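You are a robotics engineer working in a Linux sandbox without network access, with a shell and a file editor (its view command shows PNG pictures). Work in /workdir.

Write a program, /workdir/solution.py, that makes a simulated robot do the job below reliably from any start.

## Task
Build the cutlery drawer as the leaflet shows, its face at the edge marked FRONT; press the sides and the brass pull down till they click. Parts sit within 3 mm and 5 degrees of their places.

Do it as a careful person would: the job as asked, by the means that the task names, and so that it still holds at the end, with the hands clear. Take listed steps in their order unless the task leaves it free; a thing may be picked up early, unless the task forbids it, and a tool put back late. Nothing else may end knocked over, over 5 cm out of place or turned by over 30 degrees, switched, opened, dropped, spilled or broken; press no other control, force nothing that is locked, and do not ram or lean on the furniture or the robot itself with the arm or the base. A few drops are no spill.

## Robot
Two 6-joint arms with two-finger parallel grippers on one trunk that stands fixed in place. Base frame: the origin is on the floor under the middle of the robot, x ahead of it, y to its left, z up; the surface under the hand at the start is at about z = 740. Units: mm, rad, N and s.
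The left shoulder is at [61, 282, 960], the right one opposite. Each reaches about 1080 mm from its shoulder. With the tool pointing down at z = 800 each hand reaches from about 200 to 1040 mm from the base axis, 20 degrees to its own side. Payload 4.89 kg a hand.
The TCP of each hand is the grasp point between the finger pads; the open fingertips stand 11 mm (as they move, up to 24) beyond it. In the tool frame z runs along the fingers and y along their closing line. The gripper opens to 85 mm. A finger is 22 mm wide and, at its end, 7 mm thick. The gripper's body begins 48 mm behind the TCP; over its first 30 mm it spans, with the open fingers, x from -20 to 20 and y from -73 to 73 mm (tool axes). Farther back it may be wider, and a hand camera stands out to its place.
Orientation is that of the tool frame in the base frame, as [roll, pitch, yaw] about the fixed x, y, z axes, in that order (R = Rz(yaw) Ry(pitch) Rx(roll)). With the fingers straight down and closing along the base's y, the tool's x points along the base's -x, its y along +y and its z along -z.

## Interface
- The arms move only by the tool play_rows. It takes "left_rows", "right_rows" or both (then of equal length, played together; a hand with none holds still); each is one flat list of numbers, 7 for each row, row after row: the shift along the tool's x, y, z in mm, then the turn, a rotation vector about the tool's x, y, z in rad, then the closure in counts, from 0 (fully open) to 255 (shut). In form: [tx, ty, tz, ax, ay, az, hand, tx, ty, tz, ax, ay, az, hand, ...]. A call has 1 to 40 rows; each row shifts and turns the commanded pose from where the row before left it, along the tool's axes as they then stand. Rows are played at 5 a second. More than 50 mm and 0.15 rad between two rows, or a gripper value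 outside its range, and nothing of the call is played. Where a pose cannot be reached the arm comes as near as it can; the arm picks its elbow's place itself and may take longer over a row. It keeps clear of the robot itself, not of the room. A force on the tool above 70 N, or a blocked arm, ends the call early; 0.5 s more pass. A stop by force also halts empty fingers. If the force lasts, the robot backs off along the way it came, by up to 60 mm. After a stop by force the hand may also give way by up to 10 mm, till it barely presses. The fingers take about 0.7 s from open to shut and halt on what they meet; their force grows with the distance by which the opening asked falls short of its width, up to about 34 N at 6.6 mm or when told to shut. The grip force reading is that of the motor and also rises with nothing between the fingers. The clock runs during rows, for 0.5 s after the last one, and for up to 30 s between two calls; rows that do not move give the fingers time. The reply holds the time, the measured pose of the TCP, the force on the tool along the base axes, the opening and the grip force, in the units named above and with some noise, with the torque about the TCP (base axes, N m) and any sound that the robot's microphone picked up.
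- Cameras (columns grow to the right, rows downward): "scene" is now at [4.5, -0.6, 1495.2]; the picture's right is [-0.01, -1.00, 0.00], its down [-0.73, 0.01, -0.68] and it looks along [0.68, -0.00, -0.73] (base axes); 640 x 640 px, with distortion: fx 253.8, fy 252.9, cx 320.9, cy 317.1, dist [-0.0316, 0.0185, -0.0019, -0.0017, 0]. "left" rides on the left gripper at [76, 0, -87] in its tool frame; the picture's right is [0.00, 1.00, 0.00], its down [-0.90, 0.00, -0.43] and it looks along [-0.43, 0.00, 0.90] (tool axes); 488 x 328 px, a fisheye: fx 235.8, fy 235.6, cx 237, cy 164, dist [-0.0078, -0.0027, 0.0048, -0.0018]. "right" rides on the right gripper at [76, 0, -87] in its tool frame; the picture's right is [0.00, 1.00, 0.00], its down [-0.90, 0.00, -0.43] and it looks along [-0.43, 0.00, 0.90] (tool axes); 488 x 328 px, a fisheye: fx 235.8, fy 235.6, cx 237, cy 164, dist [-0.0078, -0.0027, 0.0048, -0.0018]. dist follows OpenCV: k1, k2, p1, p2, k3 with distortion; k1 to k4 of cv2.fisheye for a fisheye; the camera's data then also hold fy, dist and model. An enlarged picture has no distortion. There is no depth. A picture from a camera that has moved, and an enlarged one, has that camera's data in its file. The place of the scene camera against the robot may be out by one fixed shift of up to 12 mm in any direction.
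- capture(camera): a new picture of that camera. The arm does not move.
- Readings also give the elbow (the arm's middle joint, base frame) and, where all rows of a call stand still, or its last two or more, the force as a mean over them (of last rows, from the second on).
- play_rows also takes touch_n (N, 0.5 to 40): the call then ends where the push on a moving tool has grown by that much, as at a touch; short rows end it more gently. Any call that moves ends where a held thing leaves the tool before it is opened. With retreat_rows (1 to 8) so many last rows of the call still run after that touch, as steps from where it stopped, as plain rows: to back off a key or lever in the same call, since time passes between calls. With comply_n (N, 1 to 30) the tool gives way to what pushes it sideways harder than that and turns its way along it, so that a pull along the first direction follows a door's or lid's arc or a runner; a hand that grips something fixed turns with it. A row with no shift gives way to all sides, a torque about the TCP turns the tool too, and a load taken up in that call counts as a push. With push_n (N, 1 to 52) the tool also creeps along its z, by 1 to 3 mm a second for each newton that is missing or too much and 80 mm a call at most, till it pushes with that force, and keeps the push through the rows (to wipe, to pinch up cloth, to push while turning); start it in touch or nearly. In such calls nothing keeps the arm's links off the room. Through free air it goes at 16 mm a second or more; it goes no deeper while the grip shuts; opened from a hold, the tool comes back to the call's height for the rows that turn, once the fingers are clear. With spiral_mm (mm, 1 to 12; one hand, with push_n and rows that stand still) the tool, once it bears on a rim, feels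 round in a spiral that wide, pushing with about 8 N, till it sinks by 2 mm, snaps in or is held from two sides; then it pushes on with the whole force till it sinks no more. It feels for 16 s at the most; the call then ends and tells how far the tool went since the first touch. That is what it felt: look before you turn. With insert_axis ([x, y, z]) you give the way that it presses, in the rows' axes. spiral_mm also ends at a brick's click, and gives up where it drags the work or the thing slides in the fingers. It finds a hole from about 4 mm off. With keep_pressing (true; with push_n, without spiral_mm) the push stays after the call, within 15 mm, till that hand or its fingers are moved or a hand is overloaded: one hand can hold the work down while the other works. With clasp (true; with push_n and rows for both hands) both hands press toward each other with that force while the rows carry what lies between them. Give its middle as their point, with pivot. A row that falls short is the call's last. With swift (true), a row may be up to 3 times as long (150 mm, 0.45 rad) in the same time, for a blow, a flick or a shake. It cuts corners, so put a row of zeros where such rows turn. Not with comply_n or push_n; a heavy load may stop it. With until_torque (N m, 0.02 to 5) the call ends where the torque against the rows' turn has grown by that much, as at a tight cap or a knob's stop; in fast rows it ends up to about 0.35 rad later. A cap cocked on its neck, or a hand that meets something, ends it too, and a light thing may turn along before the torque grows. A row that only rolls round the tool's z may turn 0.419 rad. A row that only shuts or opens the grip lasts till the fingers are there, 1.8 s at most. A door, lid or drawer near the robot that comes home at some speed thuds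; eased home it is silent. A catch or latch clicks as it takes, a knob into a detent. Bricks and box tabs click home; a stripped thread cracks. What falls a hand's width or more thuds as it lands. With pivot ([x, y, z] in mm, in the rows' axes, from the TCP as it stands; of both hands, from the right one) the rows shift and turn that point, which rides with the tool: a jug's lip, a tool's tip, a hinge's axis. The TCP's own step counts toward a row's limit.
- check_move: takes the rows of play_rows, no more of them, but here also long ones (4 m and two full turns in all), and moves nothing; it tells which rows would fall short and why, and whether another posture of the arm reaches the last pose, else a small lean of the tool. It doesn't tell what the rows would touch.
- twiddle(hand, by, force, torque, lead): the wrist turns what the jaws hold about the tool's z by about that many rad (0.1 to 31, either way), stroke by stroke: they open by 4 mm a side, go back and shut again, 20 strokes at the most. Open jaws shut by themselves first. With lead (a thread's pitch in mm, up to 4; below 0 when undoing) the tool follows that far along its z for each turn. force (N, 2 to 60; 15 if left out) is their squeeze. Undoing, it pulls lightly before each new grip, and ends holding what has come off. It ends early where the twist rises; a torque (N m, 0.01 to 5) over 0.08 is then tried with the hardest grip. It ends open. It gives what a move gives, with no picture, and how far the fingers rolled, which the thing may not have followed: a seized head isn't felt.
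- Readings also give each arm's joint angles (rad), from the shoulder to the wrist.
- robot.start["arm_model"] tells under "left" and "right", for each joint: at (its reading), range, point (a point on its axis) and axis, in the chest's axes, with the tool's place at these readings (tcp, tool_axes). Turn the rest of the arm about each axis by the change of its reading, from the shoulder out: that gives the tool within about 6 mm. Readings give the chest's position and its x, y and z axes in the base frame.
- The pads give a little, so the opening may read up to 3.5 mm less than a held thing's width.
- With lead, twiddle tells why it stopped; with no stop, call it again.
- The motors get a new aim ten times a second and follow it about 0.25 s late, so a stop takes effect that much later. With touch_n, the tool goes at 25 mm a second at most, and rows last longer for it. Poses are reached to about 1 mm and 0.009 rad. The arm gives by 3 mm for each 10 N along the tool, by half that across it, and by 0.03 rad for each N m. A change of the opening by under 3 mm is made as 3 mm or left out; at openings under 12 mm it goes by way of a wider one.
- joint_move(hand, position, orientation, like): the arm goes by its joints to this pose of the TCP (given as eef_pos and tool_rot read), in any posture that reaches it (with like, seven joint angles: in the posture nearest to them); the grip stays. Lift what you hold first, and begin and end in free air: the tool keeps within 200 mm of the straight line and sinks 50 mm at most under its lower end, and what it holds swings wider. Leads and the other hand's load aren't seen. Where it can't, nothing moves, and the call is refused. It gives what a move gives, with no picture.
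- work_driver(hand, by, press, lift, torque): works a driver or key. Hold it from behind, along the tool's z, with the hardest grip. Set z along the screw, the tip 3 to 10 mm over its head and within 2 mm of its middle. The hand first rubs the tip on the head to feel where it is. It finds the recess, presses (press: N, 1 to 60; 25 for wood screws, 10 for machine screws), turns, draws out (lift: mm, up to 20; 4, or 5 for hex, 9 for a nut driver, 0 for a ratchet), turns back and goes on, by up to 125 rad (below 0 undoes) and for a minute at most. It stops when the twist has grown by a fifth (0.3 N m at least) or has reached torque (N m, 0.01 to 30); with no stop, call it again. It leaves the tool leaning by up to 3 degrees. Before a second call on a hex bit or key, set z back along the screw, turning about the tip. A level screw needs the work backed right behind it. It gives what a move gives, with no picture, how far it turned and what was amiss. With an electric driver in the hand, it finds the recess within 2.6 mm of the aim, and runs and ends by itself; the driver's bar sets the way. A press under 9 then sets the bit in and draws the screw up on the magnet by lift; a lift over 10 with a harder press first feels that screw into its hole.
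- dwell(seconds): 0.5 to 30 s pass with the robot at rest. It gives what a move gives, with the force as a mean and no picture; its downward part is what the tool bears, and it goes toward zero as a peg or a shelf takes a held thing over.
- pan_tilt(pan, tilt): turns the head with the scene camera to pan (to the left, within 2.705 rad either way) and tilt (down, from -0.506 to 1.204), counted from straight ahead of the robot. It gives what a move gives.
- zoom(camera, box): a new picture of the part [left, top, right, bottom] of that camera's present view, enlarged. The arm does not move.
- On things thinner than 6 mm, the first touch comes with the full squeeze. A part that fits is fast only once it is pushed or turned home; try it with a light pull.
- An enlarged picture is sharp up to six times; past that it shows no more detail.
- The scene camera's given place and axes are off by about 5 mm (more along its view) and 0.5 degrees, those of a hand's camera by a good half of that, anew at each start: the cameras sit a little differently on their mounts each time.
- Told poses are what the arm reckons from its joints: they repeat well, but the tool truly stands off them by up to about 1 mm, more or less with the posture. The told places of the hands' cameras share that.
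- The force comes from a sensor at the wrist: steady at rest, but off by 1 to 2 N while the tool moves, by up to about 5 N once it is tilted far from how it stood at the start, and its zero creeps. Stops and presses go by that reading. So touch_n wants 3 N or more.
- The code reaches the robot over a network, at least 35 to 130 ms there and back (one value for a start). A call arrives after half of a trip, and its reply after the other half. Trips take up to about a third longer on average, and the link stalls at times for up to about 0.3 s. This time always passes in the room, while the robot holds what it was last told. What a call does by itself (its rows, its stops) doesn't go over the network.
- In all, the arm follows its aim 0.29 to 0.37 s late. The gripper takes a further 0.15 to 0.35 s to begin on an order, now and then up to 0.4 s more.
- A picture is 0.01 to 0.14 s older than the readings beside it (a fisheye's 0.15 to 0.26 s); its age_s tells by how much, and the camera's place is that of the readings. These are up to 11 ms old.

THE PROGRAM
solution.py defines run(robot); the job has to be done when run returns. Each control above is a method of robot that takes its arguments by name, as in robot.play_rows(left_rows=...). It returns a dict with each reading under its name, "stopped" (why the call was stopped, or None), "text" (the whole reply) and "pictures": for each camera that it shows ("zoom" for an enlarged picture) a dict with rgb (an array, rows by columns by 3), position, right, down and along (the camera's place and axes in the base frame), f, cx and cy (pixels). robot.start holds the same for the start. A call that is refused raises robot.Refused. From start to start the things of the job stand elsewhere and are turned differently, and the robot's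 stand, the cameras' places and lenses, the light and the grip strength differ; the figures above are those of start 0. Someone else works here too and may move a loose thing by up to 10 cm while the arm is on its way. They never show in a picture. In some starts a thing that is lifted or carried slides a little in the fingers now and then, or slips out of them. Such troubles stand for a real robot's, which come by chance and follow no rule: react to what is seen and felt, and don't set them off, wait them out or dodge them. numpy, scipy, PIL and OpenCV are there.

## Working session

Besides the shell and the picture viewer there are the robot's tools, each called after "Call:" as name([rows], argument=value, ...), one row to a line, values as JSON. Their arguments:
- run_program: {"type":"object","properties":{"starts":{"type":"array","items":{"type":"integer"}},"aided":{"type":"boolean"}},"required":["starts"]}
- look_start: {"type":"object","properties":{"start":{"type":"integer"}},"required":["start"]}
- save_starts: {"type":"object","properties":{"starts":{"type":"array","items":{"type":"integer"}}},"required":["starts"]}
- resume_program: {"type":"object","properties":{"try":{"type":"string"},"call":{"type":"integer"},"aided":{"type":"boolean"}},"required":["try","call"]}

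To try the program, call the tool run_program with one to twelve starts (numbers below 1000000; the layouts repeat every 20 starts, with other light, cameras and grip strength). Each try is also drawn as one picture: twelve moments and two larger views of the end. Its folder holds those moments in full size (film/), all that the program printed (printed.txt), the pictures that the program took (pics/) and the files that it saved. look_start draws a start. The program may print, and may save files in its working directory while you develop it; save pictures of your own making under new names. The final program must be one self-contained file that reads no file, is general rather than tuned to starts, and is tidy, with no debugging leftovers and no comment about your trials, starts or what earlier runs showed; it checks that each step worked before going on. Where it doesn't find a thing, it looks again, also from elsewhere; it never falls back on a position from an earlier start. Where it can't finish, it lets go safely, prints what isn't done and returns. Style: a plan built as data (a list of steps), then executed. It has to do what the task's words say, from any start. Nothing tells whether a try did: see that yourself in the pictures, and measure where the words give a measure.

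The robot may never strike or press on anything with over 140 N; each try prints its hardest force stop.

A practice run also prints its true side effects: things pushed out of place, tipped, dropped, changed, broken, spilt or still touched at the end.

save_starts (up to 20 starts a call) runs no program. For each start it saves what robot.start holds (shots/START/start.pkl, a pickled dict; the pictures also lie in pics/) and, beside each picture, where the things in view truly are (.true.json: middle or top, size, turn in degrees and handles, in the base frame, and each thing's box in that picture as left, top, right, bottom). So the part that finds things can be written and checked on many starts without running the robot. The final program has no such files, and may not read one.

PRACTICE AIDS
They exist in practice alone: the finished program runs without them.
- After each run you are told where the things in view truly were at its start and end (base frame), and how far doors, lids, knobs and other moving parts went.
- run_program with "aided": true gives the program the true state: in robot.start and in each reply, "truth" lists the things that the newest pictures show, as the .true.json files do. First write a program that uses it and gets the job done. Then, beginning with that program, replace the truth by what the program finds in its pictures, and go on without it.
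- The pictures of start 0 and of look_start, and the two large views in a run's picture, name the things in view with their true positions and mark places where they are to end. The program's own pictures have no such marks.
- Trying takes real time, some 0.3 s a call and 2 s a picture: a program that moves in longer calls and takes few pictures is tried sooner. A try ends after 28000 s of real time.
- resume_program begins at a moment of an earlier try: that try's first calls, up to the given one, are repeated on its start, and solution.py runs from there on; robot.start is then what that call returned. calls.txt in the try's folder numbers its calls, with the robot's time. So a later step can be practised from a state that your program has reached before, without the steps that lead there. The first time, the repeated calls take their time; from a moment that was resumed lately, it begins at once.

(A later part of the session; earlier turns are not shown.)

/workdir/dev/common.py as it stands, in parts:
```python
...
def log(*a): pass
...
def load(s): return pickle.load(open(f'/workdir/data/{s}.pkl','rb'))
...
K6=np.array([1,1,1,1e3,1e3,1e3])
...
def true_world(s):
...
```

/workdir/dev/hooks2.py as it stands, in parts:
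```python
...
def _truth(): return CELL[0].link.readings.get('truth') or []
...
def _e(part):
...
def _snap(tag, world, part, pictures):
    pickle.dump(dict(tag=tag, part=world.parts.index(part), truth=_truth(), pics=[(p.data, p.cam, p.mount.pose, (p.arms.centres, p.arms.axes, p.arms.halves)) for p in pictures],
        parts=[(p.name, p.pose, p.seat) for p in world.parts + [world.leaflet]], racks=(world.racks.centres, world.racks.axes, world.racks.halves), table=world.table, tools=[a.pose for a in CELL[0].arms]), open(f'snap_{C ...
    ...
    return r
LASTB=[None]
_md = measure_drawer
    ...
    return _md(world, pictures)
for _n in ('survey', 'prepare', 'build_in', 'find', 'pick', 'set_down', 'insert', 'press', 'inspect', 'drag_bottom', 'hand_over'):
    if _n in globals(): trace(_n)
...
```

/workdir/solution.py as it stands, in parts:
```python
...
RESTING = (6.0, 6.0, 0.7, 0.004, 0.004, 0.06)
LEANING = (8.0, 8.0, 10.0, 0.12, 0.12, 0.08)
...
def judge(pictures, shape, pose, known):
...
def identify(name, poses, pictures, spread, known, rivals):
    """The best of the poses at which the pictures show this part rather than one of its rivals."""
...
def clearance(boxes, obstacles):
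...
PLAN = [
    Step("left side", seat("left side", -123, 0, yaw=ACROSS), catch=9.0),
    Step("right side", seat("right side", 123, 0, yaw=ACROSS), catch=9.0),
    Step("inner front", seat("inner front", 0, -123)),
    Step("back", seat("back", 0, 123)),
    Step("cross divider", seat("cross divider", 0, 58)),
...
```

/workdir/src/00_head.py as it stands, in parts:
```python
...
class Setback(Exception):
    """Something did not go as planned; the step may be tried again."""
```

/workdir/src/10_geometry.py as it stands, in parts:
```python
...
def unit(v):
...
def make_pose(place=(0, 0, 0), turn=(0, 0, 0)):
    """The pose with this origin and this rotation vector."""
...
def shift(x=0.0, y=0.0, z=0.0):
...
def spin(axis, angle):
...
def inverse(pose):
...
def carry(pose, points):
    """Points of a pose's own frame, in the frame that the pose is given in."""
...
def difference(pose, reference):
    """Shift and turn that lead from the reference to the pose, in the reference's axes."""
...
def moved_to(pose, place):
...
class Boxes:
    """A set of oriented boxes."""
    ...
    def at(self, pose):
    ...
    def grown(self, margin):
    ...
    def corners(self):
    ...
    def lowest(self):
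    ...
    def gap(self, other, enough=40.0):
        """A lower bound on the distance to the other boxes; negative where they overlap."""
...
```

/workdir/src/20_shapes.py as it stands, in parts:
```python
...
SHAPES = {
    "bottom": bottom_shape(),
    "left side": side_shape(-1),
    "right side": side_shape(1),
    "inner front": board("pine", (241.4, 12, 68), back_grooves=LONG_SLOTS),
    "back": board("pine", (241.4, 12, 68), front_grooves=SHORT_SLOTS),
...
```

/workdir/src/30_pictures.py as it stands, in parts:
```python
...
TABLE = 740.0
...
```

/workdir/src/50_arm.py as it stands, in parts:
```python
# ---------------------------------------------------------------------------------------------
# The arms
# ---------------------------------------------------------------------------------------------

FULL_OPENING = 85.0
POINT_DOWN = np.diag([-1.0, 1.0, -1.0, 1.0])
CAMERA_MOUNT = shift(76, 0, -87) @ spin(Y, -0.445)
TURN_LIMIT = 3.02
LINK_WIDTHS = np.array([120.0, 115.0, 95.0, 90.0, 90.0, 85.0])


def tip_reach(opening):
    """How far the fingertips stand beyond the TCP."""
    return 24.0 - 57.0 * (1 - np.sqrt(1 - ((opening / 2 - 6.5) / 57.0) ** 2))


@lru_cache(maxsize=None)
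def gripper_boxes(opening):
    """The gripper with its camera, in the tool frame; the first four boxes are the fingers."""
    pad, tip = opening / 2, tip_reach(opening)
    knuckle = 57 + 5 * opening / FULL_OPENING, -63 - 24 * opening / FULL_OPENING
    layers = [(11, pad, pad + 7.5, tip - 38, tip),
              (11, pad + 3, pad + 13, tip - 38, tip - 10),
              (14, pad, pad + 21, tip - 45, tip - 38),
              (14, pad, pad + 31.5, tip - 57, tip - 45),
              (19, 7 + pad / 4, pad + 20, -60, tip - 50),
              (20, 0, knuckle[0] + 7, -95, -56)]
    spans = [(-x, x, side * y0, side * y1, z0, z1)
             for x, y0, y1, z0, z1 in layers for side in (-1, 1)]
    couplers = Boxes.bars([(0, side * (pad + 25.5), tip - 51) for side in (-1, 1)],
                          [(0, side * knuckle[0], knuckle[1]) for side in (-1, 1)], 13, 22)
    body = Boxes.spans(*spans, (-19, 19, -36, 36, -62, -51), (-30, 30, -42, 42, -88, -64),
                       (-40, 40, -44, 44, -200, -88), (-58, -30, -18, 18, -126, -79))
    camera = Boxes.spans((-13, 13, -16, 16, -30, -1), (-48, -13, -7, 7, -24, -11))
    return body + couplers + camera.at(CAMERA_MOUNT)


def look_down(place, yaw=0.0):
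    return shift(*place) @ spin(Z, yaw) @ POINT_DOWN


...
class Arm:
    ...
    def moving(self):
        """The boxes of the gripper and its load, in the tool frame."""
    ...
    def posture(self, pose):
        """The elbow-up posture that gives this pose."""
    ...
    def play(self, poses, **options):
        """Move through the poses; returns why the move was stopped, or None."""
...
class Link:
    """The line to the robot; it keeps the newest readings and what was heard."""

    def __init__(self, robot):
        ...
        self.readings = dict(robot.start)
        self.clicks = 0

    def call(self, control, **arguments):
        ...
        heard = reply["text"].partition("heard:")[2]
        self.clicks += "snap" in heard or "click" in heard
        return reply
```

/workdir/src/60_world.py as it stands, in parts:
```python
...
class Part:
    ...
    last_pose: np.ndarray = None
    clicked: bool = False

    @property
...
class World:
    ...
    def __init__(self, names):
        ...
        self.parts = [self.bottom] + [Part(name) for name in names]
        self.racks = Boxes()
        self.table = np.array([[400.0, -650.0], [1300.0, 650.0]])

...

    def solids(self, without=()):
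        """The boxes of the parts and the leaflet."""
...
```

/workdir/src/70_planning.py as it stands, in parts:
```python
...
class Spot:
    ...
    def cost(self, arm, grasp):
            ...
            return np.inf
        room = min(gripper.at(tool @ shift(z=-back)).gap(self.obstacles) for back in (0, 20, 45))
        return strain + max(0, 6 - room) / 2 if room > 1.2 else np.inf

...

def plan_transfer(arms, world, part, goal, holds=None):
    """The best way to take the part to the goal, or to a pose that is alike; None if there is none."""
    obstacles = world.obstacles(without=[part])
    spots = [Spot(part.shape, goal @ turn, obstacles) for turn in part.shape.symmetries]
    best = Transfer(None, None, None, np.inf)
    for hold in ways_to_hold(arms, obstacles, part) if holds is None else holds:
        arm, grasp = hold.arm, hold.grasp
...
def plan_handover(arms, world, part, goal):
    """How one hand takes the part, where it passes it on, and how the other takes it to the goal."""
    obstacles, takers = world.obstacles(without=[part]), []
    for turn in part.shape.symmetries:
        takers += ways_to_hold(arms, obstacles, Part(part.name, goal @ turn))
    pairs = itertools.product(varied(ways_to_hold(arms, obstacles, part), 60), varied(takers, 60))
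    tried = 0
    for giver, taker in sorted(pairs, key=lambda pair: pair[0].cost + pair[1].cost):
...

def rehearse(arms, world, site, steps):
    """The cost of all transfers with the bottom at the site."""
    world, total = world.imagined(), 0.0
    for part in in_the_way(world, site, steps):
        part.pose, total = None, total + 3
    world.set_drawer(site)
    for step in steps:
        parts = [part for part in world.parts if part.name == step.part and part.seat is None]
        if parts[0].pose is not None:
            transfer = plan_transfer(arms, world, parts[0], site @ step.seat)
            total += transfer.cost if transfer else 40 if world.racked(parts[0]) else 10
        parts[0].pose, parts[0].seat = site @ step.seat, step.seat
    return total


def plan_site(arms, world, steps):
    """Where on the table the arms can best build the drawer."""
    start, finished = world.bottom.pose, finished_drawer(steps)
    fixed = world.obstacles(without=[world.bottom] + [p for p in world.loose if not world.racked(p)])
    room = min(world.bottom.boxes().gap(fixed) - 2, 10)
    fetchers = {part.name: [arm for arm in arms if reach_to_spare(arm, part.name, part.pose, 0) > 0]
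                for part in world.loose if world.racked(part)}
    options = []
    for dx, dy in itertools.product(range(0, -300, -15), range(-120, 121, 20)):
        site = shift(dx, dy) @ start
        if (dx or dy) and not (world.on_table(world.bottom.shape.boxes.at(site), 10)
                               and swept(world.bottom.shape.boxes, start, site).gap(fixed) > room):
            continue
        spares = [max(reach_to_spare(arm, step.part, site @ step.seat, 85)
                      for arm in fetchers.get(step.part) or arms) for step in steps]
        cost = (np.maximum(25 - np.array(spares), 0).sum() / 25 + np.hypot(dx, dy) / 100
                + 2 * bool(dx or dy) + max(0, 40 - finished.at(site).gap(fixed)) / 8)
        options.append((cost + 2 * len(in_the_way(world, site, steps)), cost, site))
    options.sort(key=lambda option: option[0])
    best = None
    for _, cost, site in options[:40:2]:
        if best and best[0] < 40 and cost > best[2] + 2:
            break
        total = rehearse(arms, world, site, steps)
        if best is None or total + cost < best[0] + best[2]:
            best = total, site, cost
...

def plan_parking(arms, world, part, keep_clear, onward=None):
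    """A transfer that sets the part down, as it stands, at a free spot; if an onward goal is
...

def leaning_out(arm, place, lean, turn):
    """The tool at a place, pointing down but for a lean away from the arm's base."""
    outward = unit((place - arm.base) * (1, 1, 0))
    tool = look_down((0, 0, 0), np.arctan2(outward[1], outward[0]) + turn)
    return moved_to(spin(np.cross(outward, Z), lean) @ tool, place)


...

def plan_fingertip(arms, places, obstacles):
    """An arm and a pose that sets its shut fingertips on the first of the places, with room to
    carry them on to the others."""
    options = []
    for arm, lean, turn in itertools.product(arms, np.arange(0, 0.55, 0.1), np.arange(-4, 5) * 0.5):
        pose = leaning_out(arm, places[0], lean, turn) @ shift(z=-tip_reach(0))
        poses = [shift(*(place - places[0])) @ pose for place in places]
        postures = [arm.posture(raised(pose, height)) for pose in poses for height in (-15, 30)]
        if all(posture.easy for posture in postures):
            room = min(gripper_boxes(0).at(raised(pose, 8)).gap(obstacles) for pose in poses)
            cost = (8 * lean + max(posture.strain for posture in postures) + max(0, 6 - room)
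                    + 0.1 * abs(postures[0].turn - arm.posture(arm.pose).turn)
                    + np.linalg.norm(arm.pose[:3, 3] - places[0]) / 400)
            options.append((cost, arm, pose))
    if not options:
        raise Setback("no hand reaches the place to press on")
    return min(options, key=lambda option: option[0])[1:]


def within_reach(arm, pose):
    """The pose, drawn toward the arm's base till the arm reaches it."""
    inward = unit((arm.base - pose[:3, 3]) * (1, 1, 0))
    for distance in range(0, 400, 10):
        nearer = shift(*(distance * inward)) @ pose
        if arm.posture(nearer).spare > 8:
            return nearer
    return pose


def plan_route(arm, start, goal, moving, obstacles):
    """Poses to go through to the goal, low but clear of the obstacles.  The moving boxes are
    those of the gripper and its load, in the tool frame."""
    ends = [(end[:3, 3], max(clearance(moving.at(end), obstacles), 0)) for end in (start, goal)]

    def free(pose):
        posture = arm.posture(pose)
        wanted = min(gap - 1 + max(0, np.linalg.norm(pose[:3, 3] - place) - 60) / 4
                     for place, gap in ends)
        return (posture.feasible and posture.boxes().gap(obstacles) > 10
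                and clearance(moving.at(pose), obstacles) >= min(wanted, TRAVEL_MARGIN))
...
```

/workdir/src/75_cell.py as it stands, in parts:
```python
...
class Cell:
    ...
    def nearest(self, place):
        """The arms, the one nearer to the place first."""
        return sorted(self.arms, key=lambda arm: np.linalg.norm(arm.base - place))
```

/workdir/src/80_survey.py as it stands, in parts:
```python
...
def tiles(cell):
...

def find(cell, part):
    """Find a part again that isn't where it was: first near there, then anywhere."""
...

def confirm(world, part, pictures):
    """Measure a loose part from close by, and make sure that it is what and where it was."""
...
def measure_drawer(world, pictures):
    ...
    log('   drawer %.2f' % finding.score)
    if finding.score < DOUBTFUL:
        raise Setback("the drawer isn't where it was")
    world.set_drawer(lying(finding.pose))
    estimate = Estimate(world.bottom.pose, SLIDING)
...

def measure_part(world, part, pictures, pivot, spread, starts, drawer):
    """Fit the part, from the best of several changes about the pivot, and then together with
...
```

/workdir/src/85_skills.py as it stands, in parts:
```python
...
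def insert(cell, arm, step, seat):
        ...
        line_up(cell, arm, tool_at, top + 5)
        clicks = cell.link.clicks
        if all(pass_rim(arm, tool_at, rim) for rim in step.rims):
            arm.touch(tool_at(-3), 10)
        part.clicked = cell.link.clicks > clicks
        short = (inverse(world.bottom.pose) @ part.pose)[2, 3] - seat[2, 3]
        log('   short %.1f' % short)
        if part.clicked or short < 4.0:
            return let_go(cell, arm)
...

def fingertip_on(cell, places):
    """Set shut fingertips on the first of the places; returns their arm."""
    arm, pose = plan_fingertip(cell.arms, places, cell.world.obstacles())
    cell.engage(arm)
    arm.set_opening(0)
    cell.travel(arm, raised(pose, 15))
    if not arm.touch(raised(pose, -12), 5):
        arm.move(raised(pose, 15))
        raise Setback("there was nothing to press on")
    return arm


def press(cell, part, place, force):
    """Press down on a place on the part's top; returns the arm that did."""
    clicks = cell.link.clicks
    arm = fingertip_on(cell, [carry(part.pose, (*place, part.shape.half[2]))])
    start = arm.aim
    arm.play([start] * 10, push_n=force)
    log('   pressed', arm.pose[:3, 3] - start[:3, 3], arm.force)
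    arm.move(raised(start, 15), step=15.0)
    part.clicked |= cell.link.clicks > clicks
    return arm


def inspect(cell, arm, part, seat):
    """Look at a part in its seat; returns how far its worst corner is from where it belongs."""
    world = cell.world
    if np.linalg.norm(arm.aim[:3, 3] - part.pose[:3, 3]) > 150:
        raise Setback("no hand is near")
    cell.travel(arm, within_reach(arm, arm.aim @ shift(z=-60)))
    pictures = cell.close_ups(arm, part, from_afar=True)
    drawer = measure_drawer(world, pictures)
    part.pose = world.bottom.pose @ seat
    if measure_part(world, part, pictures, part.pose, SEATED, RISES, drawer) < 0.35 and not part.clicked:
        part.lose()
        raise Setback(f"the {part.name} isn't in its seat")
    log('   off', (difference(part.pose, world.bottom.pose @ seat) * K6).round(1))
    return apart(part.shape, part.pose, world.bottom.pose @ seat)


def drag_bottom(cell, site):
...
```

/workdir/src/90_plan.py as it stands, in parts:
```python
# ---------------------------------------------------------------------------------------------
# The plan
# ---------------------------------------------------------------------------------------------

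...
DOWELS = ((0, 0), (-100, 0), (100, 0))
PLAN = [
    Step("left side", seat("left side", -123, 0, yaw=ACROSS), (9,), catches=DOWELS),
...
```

View /workdir/pics/pulls.png

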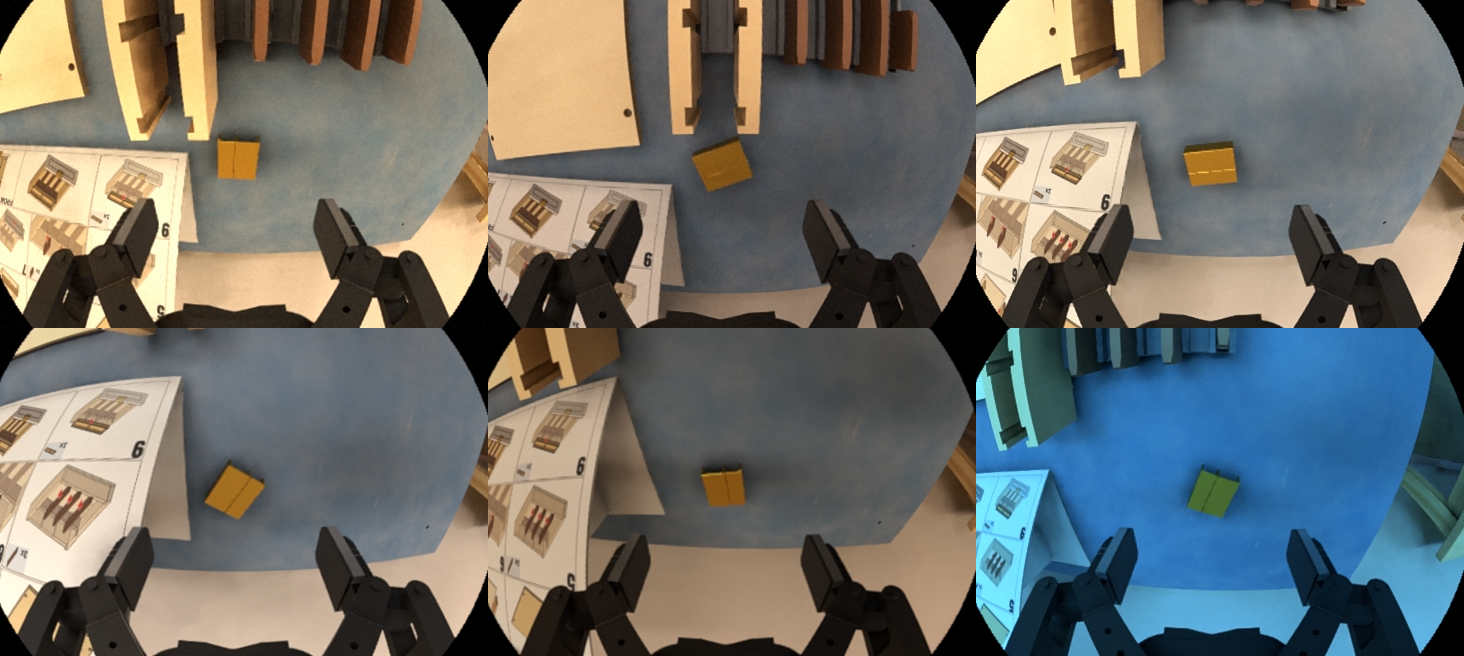

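```bash
cd /workdir; python3 - <<'E'
import re
def sub(path, old, new, count=1):
    s=open(path).read()
    assert old in s, (path, old[:60])
    open(path,'w').write(s.replace(old,new,count))
P='src/70_planning.py'
sub(P,'''        room = min(gripper.at(tool @ shift(z=-back)).gap(self.obstacles) for back in (0, 20, 45))
        return strain''','''        hand = joined(gripper.at(tool @ shift(z=-back)) for back in (0, 20, 45))
        room = (hand + arm.posture(tool).boxes().grown(12)).gap(self.obstacles, 6.0)
        return strain''')
sub(P,'''def plan_transfer(arms''','''def ways_to_seat(arms, obstacles, name, goal):
    """The ways to hold a part at its goal, or at a pose that is alike."""
    for turn in SHAPES[name].symmetries:
        yield from ways_to_hold(arms, obstacles, Part(name, goal @ turn))


def plan_transfer(arms''')
sub(P,'''    obstacles, takers = world.obstacles(without=[part]), []
    for turn in part.shape.symmetries:
        takers += ways_to_hold(arms, obstacles, Part(part.name, goal @ turn))
    pairs = itertools.product(varied(ways_to_hold(arms, obstacles, part), 60), varied(takers, 60))
''','''    obstacles = world.obstacles(without=[part])
    pairs = itertools.product(varied(ways_to_hold(arms, obstacles, part), 60),
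                              varied(ways_to_seat(arms, obstacles, part.name, goal), 60))
''')
s=open(P).read()
a=s.index('def rehearse('); b=s.index('def plan_parking(')
s=s[:a]+'''def rehearse(arms, world, site, steps):
    """The cost of all transfers with the bottom at the site."""
    world, total = world.imagined(), 0.0
    for part in in_the_way(world, site, steps):
        part.pose = None
    world.set_drawer(site)
    for step in steps:
        part, goal = world.next_part(step.part), site @ step.seat
        if not any(ways_to_seat(arms, world.obstacles(without=[part]), part.name, goal)):
            total += 100
        elif part.pose is not None:
            transfer = plan_transfer(arms, world, part, goal)
            total += min(transfer.cost if transfer else np.inf, 20 if world.racked(part) else 8)
        part.pose, part.seat = goal, step.seat
    return total


def plan_site(arms, world, steps):
    """Where on the table the arms can best build the drawer."""
    start, finished, bottom = world.bottom.pose, finished_drawer(steps), world.bottom.shape.boxes
    movable = [part for part in world.loose if not world.racked(part)]
    fixed = world.obstacles(without=[world.bottom, *movable])
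    room = min(bottom.at(start).gap(fixed) - 2, 10)
    fetchers = {part.name: [arm for arm in arms if reach_to_spare(arm, part.name, part.pose, 0) > 0]
                for part in world.loose if part not in movable}
    options = []
    for dx, dy in itertools.product(range(0, -300, -12), range(-120, 121, 20)):
        site = shift(dx, dy) @ start
        overhang = world.table[0, 0] - bottom.at(site).corners()[..., 0].min()
        if (dx or dy) and (overhang > 15 or swept(bottom, start, site).gap(fixed) < room):
            continue
        spares = np.array([max(reach_to_spare(arm, step.part, site @ step.seat, 70)
                               for arm in fetchers.get(step.part) or arms) for step in steps])
        cost = (np.sum(np.maximum(25 - spares, 0) ** 2) / 600 + max(0, overhang + 10) / 12
                + max(0, 40 - finished.at(site).gap(fixed)) / 8 + np.hypot(dx, dy) / 100
                + 2 * bool(dx or dy) + 3 * len(in_the_way(world, site, steps)))
        options.append((cost, site))
    options.sort(key=lambda option: option[0])
    best, least = start, np.inf
    for cost, site in options[:40:2]:
        if cost > options[0][0] + (least - 20) / 4 + 1:
            break
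        total = cost + rehearse(arms, world, site, steps)
        if total < least:
            best, least = site, total
    return best


'''+s[b:]
a=s.index('def plan_fingertip('); b=s.index('def within_reach(')
s=s[:a]+'''def plan_fingertip(arms, places, obstacles):
    """An arm and a pose that sets its shut fingertips on the first of the places, with room to
    carry them on to the others; None if there is none."""
    options = []
    for arm, lean, turn in itertools.product(arms, np.arange(0, 0.65, 0.1), np.arange(-4, 5) * 0.5):
        pose = leaning_out(arm, places[0], lean, turn) @ shift(z=-tip_reach(0))
        poses = [shift(*(place - places[0])) @ pose for place in places]
        postures = [arm.posture(raised(pose, height)) for pose in poses for height in (-15, 30)]
        if all(posture.easy for posture in postures):
            hand = joined(gripper_boxes(0).at(raised(pose, 8)) for pose in poses)
            room = (hand + postures[0].boxes().grown(8)).gap(obstacles, 6.0)
            cost = (8 * lean + max(posture.strain for posture in postures) + 6 - room
                    + 0.1 * abs(postures[0].turn - arm.posture(arm.pose).turn)
                    + np.linalg.norm(arm.pose[:3, 3] - places[0]) / 400)
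            options += [(cost, arm, pose)] if room > 0 else []
    return min(options, key=lambda option: option[0])[1:] if options else None


def top_of(part):
    """The middle of the part's upper face."""
    return part.pose[:3, 3] + part.shape.half[np.abs(part.pose[2, :3]).argmax()] * Z


def plan_drag(arms, world, part):
    """A shift over the table that brings a part to where it is easier to take; or None."""
    obstacles, boxes, options = world.obstacles(without=[part]), part.shape.hull, []
    room = min(part.boxes().gap(obstacles) - 1, 12)
    for angle, length in itertools.product(np.arange(12) * np.pi / 6, (50, 90, 140)):
        way = length * spin(Z, angle)[:3, 0]
        goal = shift(*way) @ part.pose
        if world.on_table(boxes.at(goal), 25) and swept(boxes, part.pose, goal).gap(obstacles) >= room:
            holds = itertools.islice(ways_to_hold(arms, obstacles.grown(8), Part(part.name, goal)), 8)
            options.append((min((hold.cost for hold in holds), default=np.inf) + length / 100, way))
    top = top_of(part)
    return next((way for cost, way in sorted(options, key=lambda option: option[0])
                 if np.isfinite(cost) and plan_fingertip(arms, [top, top + way], obstacles)), None)


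'''+s[b:]
open(P,'w').write(s)
sub('src/60_world.py','''    def solids(self, without=()):''','''    def next_part(self, name):
        """A part of this name that isn't built in yet."""
        return next(part for part in self.parts if part.name == name and part.seat is None)

    def solids(self, without=()):''')
E
cat > dev/t_plan.py <<'E'
exec(open('/workdir/dev/common.py').read())
def brief(t,part=None):
    if t is None: return 'NONE'
    g=t.grasp.tool; tilt=np.degrees(np.arccos(np.abs(g[:3,2]).max()))
    return f"{t.arm.side[0]}{t.cost:.1f}"+(f"t{tilt:.0f}" if tilt>1 else '')
for s in map(int,sys.argv[1:]):
    d,arms,w=true_world(s); t0=time.time()
    site=plan_site(arms,w,PLAN); t1=time.time()
    out=[f'{s} {t1-t0:.0f}s drag {(site[:2,3]-w.bottom.pose[:2,3]).round().astype(int)}']
    for p in in_the_way(w,site,PLAN):
        clear=swept(w.bottom.shape.boxes,w.bottom.pose,site).grown(-30)+finished_drawer(PLAN).at(site)
        t=plan_parking(arms,w,p,clear)
        out.append(f'park {p.name[:5]} {brief(t,p)}')
        if t: p.pose=t.goal
    w.set_drawer(site)
    for st in PLAN:
        p=w.next_part(st.part)
        for k in range(2):
          t=plan_transfer(arms,w,p,site@st.seat) if p.pose is not None else None
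          if t is None and p.pose is not None:
            t2=time.time()
            if not any(ways_to_hold(arms,w.obstacles(without=[p]),p)):
                way=plan_drag(arms,w,p); out.append(f'D({None if way is None else way[:2].round()} {time.time()-t2:.0f}s)')
                if way is not None: p.pose=shift(*way)@p.pose
                continue
            k=plan_parking(arms,w,p,finished_drawer(PLAN).at(site),site@st.seat) if p.pose[2,2]>.8 and 'side' not in p.name else None
            if k: out.append(f'P({brief(k)} {time.time()-t2:.0f}s)')
            else:
                h=plan_handover(arms,w,p,site@st.seat); out.append(f'H({brief(h[0])} {h[1][:3,3].round()} {brief(h[2])} {time.time()-t2:.0f}s)' if h else 'FAIL')
          else: out.append(brief(t,p))
          break
        p.seat=st.seat; p.pose=site@st.seat
    print(' '.join(out),f'{time.time()-t1:.0f}s',flush=True)
E
export OMP_NUM_THREADS=1 OPENBLAS_NUM_THREADS=1;(python3 dev/t_plan.py 20 21 22 23 24 25 26 27 28 29 > /tmp/a.txt &  python3 dev/t_plan.py 30 31 32 33 34 35 36 37 38 39 > /tmp/b.txt; wait); cat /tmp/a.txt /tmp/b.txt
```

```text
20 14s drag [-144    0] park cross l0.1 l0.0 l0.1 r0.1 r3.9 l0.3 l1.2 l1.2 l1.2 l1.2 l1.2 r2.9 l5.3t10 r4.5t30 4s
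21 10s drag [-132    0] park cross r0.1 l0.4 l5.0t10 r2.6t10 r3.6 r0.3 l1.2 l1.2 l1.2 l1.2 l1.2 r6.8t30 P(l5.4t30 0s) r9.9t40 3s
22 1s drag [0 0] l0.3 r0.2 r0.2 r3.3 r0.4 l1.3 l1.3 l1.3 l1.3 l1.3 r3.0 r0.3 r4.7t10 1s
23 4s drag [-168    0] park cross r0.2 l2.0t10 l0.2 r0.3 r3.5 r0.4 l1.3 l1.3 l1.3 l2.0 l1.3 r3.1 l0.0 r7.9t30 3s
24 2s drag [-108   20] park cross r1.3 l1.4 l2.6t10 r0.1 r0.1 r0.1 l1.2 l1.2 l1.2 l1.8 l2.9t10 r3.8 l0.4 r2.6t20 2s
25 5s drag [-108    0] park cross r0.2 l0.0 l0.1 r0.1 r3.3 r0.3 l1.2 l1.2 l1.2 l1.2 l1.2 r2.9 l1.8t10 r0.7 3s
26 10s drag [-120  -20] park cross r0.1 l0.1 l0.1 r0.1 r3.3 r0.3 l1.2 l1.2 l1.3 l1.2 l1.2 r2.9 D([-90.   0.] 1s) l0.4 r0.5 4s
27 1s drag [0 0] park cross r1.4 l0.0 l0.1 l0.0 r3.3 r0.2 l1.2 l1.2 l1.2 l1.2 l1.2 r2.9 l0.3 r0.5 3s
28 2s drag [0 0] park cross r3.7t20 park pull r1.1t10 l1.2 l0.4 r0.4 r0.4 r0.1 l1.2 l1.2 l1.2 l1.3 l1.3 r2.8 r0.2 r4.1t30 2s
29 15s drag [-48 -20] park cross l0.3 l0.0 l0.1 l0.1 r3.3 l0.3 l1.2 l1.2 l1.2 l1.2 l1.2 r2.9 D(None 2s) D(None 2s) r0.5 7s
30 10s drag [-108  -20] park cross r0.2 l0.4 l0.6 r0.4 r3.6 r0.2 l1.2 l1.2 l1.2 l1.3 l1.2 r3.2 l1.3t10 r0.5 4s
31 3s drag [-84  20] l0.0 l0.1 l0.0 r3.3 l0.1 l1.2 l1.2 l1.3 l1.2 l1.3 r2.9 l1.0 r2.0t10 1s
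32 5s drag [-24 -20] park cross r0.2 r0.2 l0.2 r0.4 r3.5 r0.1 l1.3 l1.3 l1.3 l1.3 l1.3 r3.1 l0.4 r0.6 2s
33 9s drag [-72   0] l0.4 H(l3.1t30 [760.   0. 880.] r6.0t10 3s) r1.0 r3.6 r0.3 l1.2 l1.2 l1.2 l1.2 l1.2 r5.1t10 P(l0.2 0s) r2.6t20 5s
34 2s drag [-60  20] park cross r0.2 l0.0 l0.0 r0.1 r3.3 H(r1.4 [710.   0. 880.] l2.9 4s) l1.2 l1.2 l1.2 l1.2 l1.8 r2.9 l2.7t20 r0.5 6s
35 1s drag [-72  20] l0.0 l0.0 r0.1 r3.3 r0.1 l1.2 l1.2 l1.2 l1.2 l1.3 r2.9 l0.1 r2.0t10 1s
36 1s drag [0 0] l0.0 r0.1 r0.1 r3.3 r1.2 l1.2 l1.2 l1.2 l1.2 l2.1 r2.9 l0.3 r0.4 1s
37 19s drag [-108  -40] park cross r2.9 l0.4 l0.4 r0.4 r3.6 r0.1 l1.2 l1.2 l1.2 l1.3 l1.2 r3.8 l7.6t40 r4.9t10 3s
38 5s drag [-12  20] park cross r0.2 l0.3 l0.3 r0.2 r3.3 r0.0 l1.3 l1.3 l1.3 l1.3 l1.3 r3.0 l0.2 r1.2 3s
39 9s drag [-120  -20] park cross r0.2 l0.2 l0.2 r0.3 r3.5 r0.4 l1.3 l1.3 l1.3 l1.3 l1.2 r3.1 l1.1 r0.5 3s
```

```bash
cd /workdir; cat > dev/ed.py <<'E'
def sub(path, old, new, count=1):
    path='/workdir/src/'+path if not path.startswith('/') else path
    s=open(path).read()
    assert old in s, (path, old[:60])
    open(path,'w').write(s.replace(old,new,count))
def between(path, first, last, new):
    """replace from the text `first` up to (not including) the text `last` (None = end)"""
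    path='/workdir/src/'+path if not path.startswith('/') else path
    s=open(path).read(); a=s.index(first); b=s.index(last,a+1) if last else len(s)
    open(path,'w').write(s[:a]+new+s[b:])
E
python3 - <<'E'
import sys; sys.path.insert(0,'/workdir/dev')
from ed import *
P='70_planning.py'
sub(P,'''def leaning_out(arm, place, lean, turn):
    """The tool at a place, pointing down but for a lean away from the arm's base."""
    outward = unit((place - arm.base) * (1, 1, 0))
    tool = look_down((0, 0, 0), np.arctan2(outward[1], outward[0]) + turn)
    return moved_to(spin(np.cross(outward, Z), lean) @ tool, place)
''','''def leaning_out(arm, place, lean, turn, aside=0.0):
    """The tool at a place, pointing down but for leans away from the arm's base and aside."""
    outward = unit((place - arm.base) * (1, 1, 0))
    tool = look_down((0, 0, 0), np.arctan2(outward[1], outward[0]) + turn)
    return moved_to(make_pose(turn=lean * np.cross(outward, Z) + aside * outward) @ tool, place)
''')
between(P,'def plan_fingertip(','def top_of(','''def plan_fingertip(arms, places, obstacles):
    """An arm and a pose that sets its shut fingertips on the first of the places, with room to
    carry them on to the others; None if there is none."""
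    options = []
    for arm, lean, aside, turn in itertools.product(
            arms, np.arange(7) / 10, (0, -0.3, 0.3), np.arange(-4, 5) / 2):
        pose = leaning_out(arm, places[0], lean, turn, aside) @ shift(z=-tip_reach(0))
        poses = [shift(*(place - places[0])) @ pose for place in places]
        postures = [arm.posture(raised(pose, height)) for pose in poses for height in (-15, 30)]
        if all(posture.easy for posture in postures):
            hand = joined(gripper_boxes(0).at(raised(pose, 8)) for pose in poses)
            room = (hand + postures[0].boxes().grown(8)).gap(obstacles, 6.0)
            cost = (8 * np.hypot(lean, aside) + max(posture.strain for posture in postures) - room
                    + 0.1 * abs(postures[0].turn - arm.posture(arm.pose).turn)
                    + np.linalg.norm(arm.pose[:3, 3] - places[0]) / 400)
            options += [(cost, arm, pose)] if room > 0 else []
    return min(options, key=lambda option: option[0])[1:] if options else None


''')
E
export OMP_NUM_THREADS=1 OPENBLAS_NUM_THREADS=1; python3 dev/t_plan.py 29
```

```text
29 14s drag [-48 -20] park cross l0.3 l0.0 l0.1 l0.1 r3.3 l0.3 l1.2 l1.2 l1.2 l1.2 l1.2 r2.9 D([-78.  45.] 1s) l0.4 r0.5 4s
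```

```bash
cd /workdir; python3 - <<'E'
import sys; sys.path.insert(0,'/workdir/dev')
from ed import *
sub('50_arm.py','''    """The line to the robot; it keeps the newest readings and what was heard."""''','''    """The line to the robot; it keeps the newest readings, and notes when a catch clicks."""''')
sub('50_arm.py','self.clicks = 0','self.clicked = False')
sub('50_arm.py','self.clicks += "snap" in heard or "click" in heard','self.clicked |= "snap" in heard or "click" in heard')
sub('60_world.py','''    clicked: bool = False
''','')
S='85_skills.py'
sub(S,'''        clicks = cell.link.clicks
        if all''','''        if all''')
sub(S,'''        part.clicked = cell.link.clicks > clicks
''','')
sub(S,'if part.clicked or short < 4.0','if cell.link.clicked or short < 4.0')
between(S,'def fingertip_on(',None,'''def fingertip_on(cell, places):
    """Set shut fingertips on the first of the places; returns their arm."""
    plan = plan_fingertip(cell.arms, places, cell.world.obstacles())
    if plan is None:
        raise Setback("no hand reaches the place to press on")
    arm, pose = plan
    cell.engage(arm)
    arm.set_opening(0)
    cell.travel(arm, raised(pose, 15))
    if not arm.touch(raised(pose, -12), 5):
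        arm.move(raised(pose, 15))
        raise Setback("there was nothing to press on")
    return arm


def press(cell, part, place, force):
    """Press down on a place on the part's top."""
    arm = fingertip_on(cell, [carry(part.pose, (*place, part.shape.half[2]))])
    start = arm.aim
    arm.play([start] * 10, push_n=force)
    log('   pressed', arm.pose[:3, 3] - start[:3, 3], arm.force)
    arm.move(raised(start, 15), step=15.0)


def drag(cell, part, place, way, force):
    """Draw a part over the table with the fingertips, which press on a place on its top."""
    arm = fingertip_on(cell, [place, place + way])
    poses = arm.way(arm.aim, shift(*way) @ arm.aim, max(5.0, np.linalg.norm(way) / 36))
    arm.play([arm.aim] * 3 + poses, push_n=force)
    part.pose = shift(*way) @ part.pose
    arm.move(raised(arm.aim, 30), step=15.0)


def inspect(cell, part, seat):
    """Look at a part in its seat; returns how far its worst corner is from where it belongs."""
    world, place = cell.world, part.pose[:3, 3]
    arm = min(cell.arms, key=lambda arm: np.linalg.norm(arm.aim[:3, 3] - place))
    if np.linalg.norm(arm.aim[:3, 3] - place) < 150:
        cell.travel(arm, within_reach(arm, arm.aim @ shift(z=-60)))
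    else:
        cell.view(arm, place, 220)
    pictures = cell.close_ups(arm, part, from_afar=True)
    drawer = measure_drawer(world, pictures)
    part.pose = world.bottom.pose @ seat
    score = measure_part(world, part, pictures, part.pose, SEATED, RISES, drawer)
    if score < 0.35 and not cell.link.clicked:
        part.lose()
        raise Setback(f"the {part.name} isn't in its seat")
    log('   off', (difference(part.pose, world.bottom.pose @ seat) * K6).round(1))
    return apart(part.shape, part.pose, world.bottom.pose @ seat)


def get_clear(cell):
    """After a setback, raise the hands that are low, and see whether the drawer has moved."""
    world = cell.world
    for arm in cell.arms:
        arm.aim = arm.pose
        boxes = arm.moving().at(arm.aim)
        if boxes.lowest() < TABLE + 110:
            height = free_height(boxes, world.obstacles(without=[arm.load]), 8.0)
            arm.touch(raised(arm.aim, height + (0 if arm.load else 15)), 15)
        if not arm.load and arm.aim[2, 3] < TABLE + 140:
            cell.travel(arm, within_reach(arm, raised(arm.aim, TABLE + 150 - arm.aim[2, 3])))


''')
sub(S,'''    """After a setback, raise the hands that are low, and see whether the drawer has moved."""''','''    """Raise the hands that are low."""''')
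open('/workdir/src/95_run.py','w').write('''# ---------------------------------------------------------------------------------------------
# Carrying out the plan
# ---------------------------------------------------------------------------------------------

ATTEMPTS = 12
TOLERANCE = 2.5


def park(cell, part, keep_clear, onward=None):
    """Set the part down out of the way; returns whether there was a way to."""
    transfer = plan_parking(cell.arms, cell.world, part, keep_clear, onward)
    if transfer:
        pick(cell, transfer, part)
        set_down(cell, transfer.arm, transfer.goal)
    return transfer is not None


def pass_on(cell, part, goal):
    """Get the part from one hand into the other; returns whether there was a way to."""
    handover = plan_handover(cell.arms, cell.world, part, goal)
    if handover:
        hand_over(cell, part, *handover)
    return handover is not None


def draw_out(cell, part):
    """Draw the part to where it is easier to take; returns whether there was a way to."""
    way = None if holder(cell.arms, part) else plan_drag(cell.arms, cell.world, part)
    if way is not None:
        drag(cell, part, top_of(part), way, 8)
        part.lose()
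        get_clear(cell)
        find(cell, part)
    return way is not None


def prepare(cell):
    """Clear a site that the arms reach well, bring the bottom there and read its print."""
    world, bottom = cell.world, cell.world.bottom
    for part in world.parts:
        if part.pose is None and part.last_pose is not None:
            find(cell, part)
    site = plan_site(cell.arms, world, ASSEMBLY)
    log('site', site[:2, 3] - bottom.pose[:2, 3])
    keep_clear = (swept(bottom.shape.boxes, bottom.pose, site).grown(-30)
                  + finished_drawer(ASSEMBLY).at(site))
    hindrances = in_the_way(world, site, ASSEMBLY) + [arm.load for arm in cell.arms if arm.load]
    for part in reversed(dict.fromkeys(hindrances)):
        if not park(cell, part, keep_clear):
            draw_out(cell, part)
            raise Setback(f"the {part.name} is in the way")
    way = site[:3, 3] - bottom.pose[:3, 3]
    if np.linalg.norm(way) > 10:
        drag(cell, bottom, top_of(bottom) + 60 * unit(way), way, 20)
    pictures = look_at_drawer(cell)
    if not turn_to_front(world, pictures):
        raise Setback("the word FRONT isn't to be seen")
    if apart(bottom.shape, bottom.pose, site) > 35:
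        raise Setback("the bottom isn't at its site")


def fetch(cell, part, step):
    """Get the part into a hand that can seat it; returns the transfer that is left to do."""
    world = cell.world
    for _ in range(4):
        goal = world.bottom.pose @ step.seat
        transfer = plan_transfer(cell.arms, world, part, goal)
        if transfer:
            pick(cell, transfer, part)
            return transfer
        drawer = finished_drawer(ASSEMBLY).at(world.bottom.pose)
        if not (park(cell, part, drawer, goal) or pass_on(cell, part, goal)
                or draw_out(cell, part) or park(cell, part, drawer)):
            break
    raise Setback(f"no hand can take the {part.name} to its seat")


def secure(cell, part, step):
    """Press the part home and make sure that it is; returns whether it is."""
    world = cell.world
    seat = inverse(world.bottom.pose) @ nearest_alike(
        part.shape, world.bottom.pose @ step.seat, part.pose)
    for place in step.catches:
        if not cell.link.clicked:
            press(cell, part, place, 50)
    if step.catches:
        inspect(cell, part, seat)
        return cell.link.clicked
    for _ in range(2):
        if inspect(cell, part, seat) < TOLERANCE:
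            return True
        part.pose = upright(part.shape, part.pose)
        high_end = 0.6 * part.shape.half[0] * np.clip(50 * part.pose[2, 0], -1, 1)
        press(cell, part, (high_end, 0), 15)
    return inspect(cell, part, seat) < TOLERANCE


def nearly_seated(cell, part, step):
    goal = cell.world.bottom.pose @ step.seat
    off = np.abs(difference(nearest_alike(part.shape, part.pose, goal), goal))
    return not holder(cell.arms, part) and np.all(off < (4, 4, 12, 0.1, 0.1, 0.05))


def build_in(cell, step):
    """Take a part to its seat, unless it is there, and see it home."""
    world, part = cell.world, cell.world.next_part(step.part)
    if cell.link.clicked and not holder(cell.arms, part):
        part.pose = world.bottom.pose @ step.seat
    if part.pose is None:
        find(cell, part)
    if not (nearly_seated(cell, part, step) and secure(cell, part, step)):
        transfer = fetch(cell, part, step)
        log('transfer', transfer.arm.side, transfer.cost)
        insert(cell, transfer.arm, step, inverse(world.bottom.pose) @ transfer.goal)
        if not secure(cell, part, step):
            raise Setback(f"the {part.name} doesn't go home")
    part.seat = step.seat
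    world.set_drawer(world.bottom.pose)


def finish(cell):
    """Set down what is still held, and take the hands away."""
    for arm in cell.arms:
        if arm.load and not park(cell, arm.load, Boxes()):
            arm.touch(raised(arm.aim, TABLE - arm.load.boxes().lowest() - 6), 4)
            let_go(cell, arm)
    get_clear(cell)
    for arm in cell.arms:
        cell.rest(arm)


def persist(cell, action, *arguments):
    """Carry out an action, and after a setback try it again; returns the last setback if all
    attempts fail, else None."""
    cell.link.clicked, trouble = False, None
    for _ in range(ATTEMPTS):
        try:
            if trouble:
                get_clear(cell)
            action(cell, *arguments)
            return None
        except Setback as setback:
            log('SETBACK', setback)
            trouble = setback
    return trouble


PLAN = [("finding the parts", survey), ("laying out the bottom", prepare),
        *((f"building in the {step.part}", build_in, step) for step in ASSEMBLY)]


def run(robot):
    cell = Cell(robot, [step.part for step in ASSEMBLY])
    for index, (_, action, *arguments) in enumerate(PLAN):
        trouble = persist(cell, action, *arguments)
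        if trouble:
            print(f"Given up: {trouble}. Not done: {', '.join(name for name, *_ in PLAN[index:])}.")
            break
    trouble = persist(cell, finish)
    if trouble:
        print(f"The hands aren't clear: {trouble}.")
''')
sub('90_plan.py','PLAN = [','ASSEMBLY = [')
sub('90_plan.py','# The plan\n','# The leaflet\'s steps\n')
sub('80_survey.py','''def measure_part(''','''def look_at_drawer(cell):
    """Measure the drawer from above, or from afar if no hand gets there; returns the pictures."""
    place = cell.world.bottom.pose[:3, 3]
    views = (cell.view(arm, place, 290) for arm in cell.nearest(place))
    pictures = [next(filter(None, views), None) or cell.from_afar(place, 300)]
    measure_drawer(cell.world, pictures)
    return pictures


def measure_part(''')
sub('70_planning.py','''    obstacles = world.obstacles(without=[part])
    holds = varied(ways_to_hold(arms, obstacles, part), 40)
    holds.sort(key=lambda hold: hold.grasp.cost)
    rest = moved_to(squared(part.pose), (0, 0, 0))
    rest = raised(rest, TABLE - part.shape.boxes.at(rest).lowest())
''','''    obstacles = world.obstacles(without=[part])
    holds = varied(ways_to_hold(arms, obstacles, part), 40)
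    holds.sort(key=lambda hold: hold.grasp.cost)
    rest = moved_to(squared(part.pose), (0, 0, 0))
    rest = raised(rest, TABLE - part.shape.boxes.at(rest).lowest())
    if not holds or part.shape.hull.at(rest).lowest() > TABLE + 1:
        return None
''')
E
sed -i 's/\bPLAN\b/ASSEMBLY/g' dev/common.py dev/t_plan.py dev/snap.py dev/sv.py; grep -n "PLAN" dev/*.py | head; sed -i "s/'drag_bottom', 'hand_over'/'drag', 'hand_over', 'get_clear', 'park', 'secure'/" dev/hooks2.py
```

```text
dev/r_survey.py:2:    cell = Cell(robot, [s.part for s in PLAN]); t0=time.process_time()
```

```bash
cd /workdir; sed -i 's/\bPLAN\b/ASSEMBLY/g' dev/r_survey.py; python3 - <<'E'
import sys; sys.path.insert(0,'/workdir/dev')
from ed import *
S='80_survey.py'
between(S,'def find(cell','def confirm(','''def sunk(world, part, pictures):
    """The finding of the part somewhere straight under where it was last, or None."""
    known = world.solids(without=[part])
    poses = (raised(squared(part.last_pose), -drop) for drop in range(0, 200, 5))
    poses = itertools.takewhile(
        lambda pose: clearance(part.shape.boxes.at(pose), known.grown(-3)) > -3, poses)
    poses = sorted(poses, key=lambda pose: -judge(pictures, part.shape, pose, known).score)
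    return identify(part.name, poses[:3], pictures, LEANING, known, [])


def search_around(world, part, pictures):
    """The best finding of a part that has been moved or has fallen, or None."""
    region = world.around(part.last_pose[:3, 3], 260)
    by_drawer = part.shape.hull.at(part.last_pose).gap(world.drawer().boxes.at(world.bottom.pose), 150) < 150
    floors = (4, 22, 57, 80) if by_drawer and len(world.built) > 1 else (4, 22)
    findings = [sunk(world, part, pictures),
                search(world, part, pictures, usual_rests(part.name), RESTING, region),
                search(world, part, pictures, odd_rests(part.name, floors), LEANING, region)]
    log('   found', [f and round(f.score, 2) for f in findings])
    return max(filter(None, findings), key=lambda finding: finding.score, default=None)


def find(cell, part):
    """Find a part that isn't where it was: first near there, then anywhere."""
    pictures = []
    if part.last_pose is not None:
        place = np.r_[part.last_pose[:2, 3], TABLE + 20]
        near, far = cell.nearest(place)
        for arm, turn, least in ((near, 0.0, SURE), (near, 1.3, LIKELY), (far, 0.0, LIKELY),
                                 (near, -1.3, DOUBTFUL)):
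            picture = cell.view(arm, place, 300, turn)
            if picture:
                pictures += [picture, cell.from_afar(place, 260)]
                if accept(part, search_around(cell.world, part, pictures), least):
                    return
    for arm in cell.arms:
        cell.rest(arm)
    find_parts(cell, tiles(cell))
    if part.pose is None:
        raise Setback(f"the {part.name} isn't to be seen")


''')
sub(S,'''    if finding.score < DOUBTFUL:
        raise Setback("the drawer isn't where it was")
''','''    world.drawer_lost = finding.score < DOUBTFUL
    if world.drawer_lost:
        raise Setback("the drawer isn't where it was")
''')
sub('60_world.py','''        self.racks = Boxes()
        self.table''','''        self.racks, self.drawer_lost = Boxes(), False
        self.table''')
sub('75_cell.py','''        """The arms, the one nearer to the place first."""
        return sorted(self.arms, key=lambda arm: np.linalg.norm(arm.base - place))''','''        """The arms, first the one that is at work or else nearer to the place."""
        return sorted(self.arms, key=lambda arm: (not arm.load, np.linalg.norm(arm.base - place)))''')
sub('95_run.py','''    if cell.link.clicked and not holder(cell.arms, part):
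''','''    if world.drawer_lost:
        look_at_drawer(cell)
    if cell.link.clicked:
''')
sub('/workdir/dev/hooks2.py','''LASTB=[None]''','''_sa = search_around
def search_around(world, part, pictures):
    _snap('find', world, part, pictures)
    r = _sa(world, part, pictures)
    if r: log('   at', r.pose[:3,3], 'up', r.pose[2,:3], 'err', _e(Part(part.name, r.pose)))
    return r
LASTB=[None]''')
sub('/workdir/dev/hooks2.py',"truth=_truth(), pics","last=part.last_pose, truth=_truth(), pics")
E
bash dev/build.sh dev/hooks.py dev/hooks2.py; python3 -m pyflakes solution.py 2>/dev/null | head
```

```text
(no output)
```

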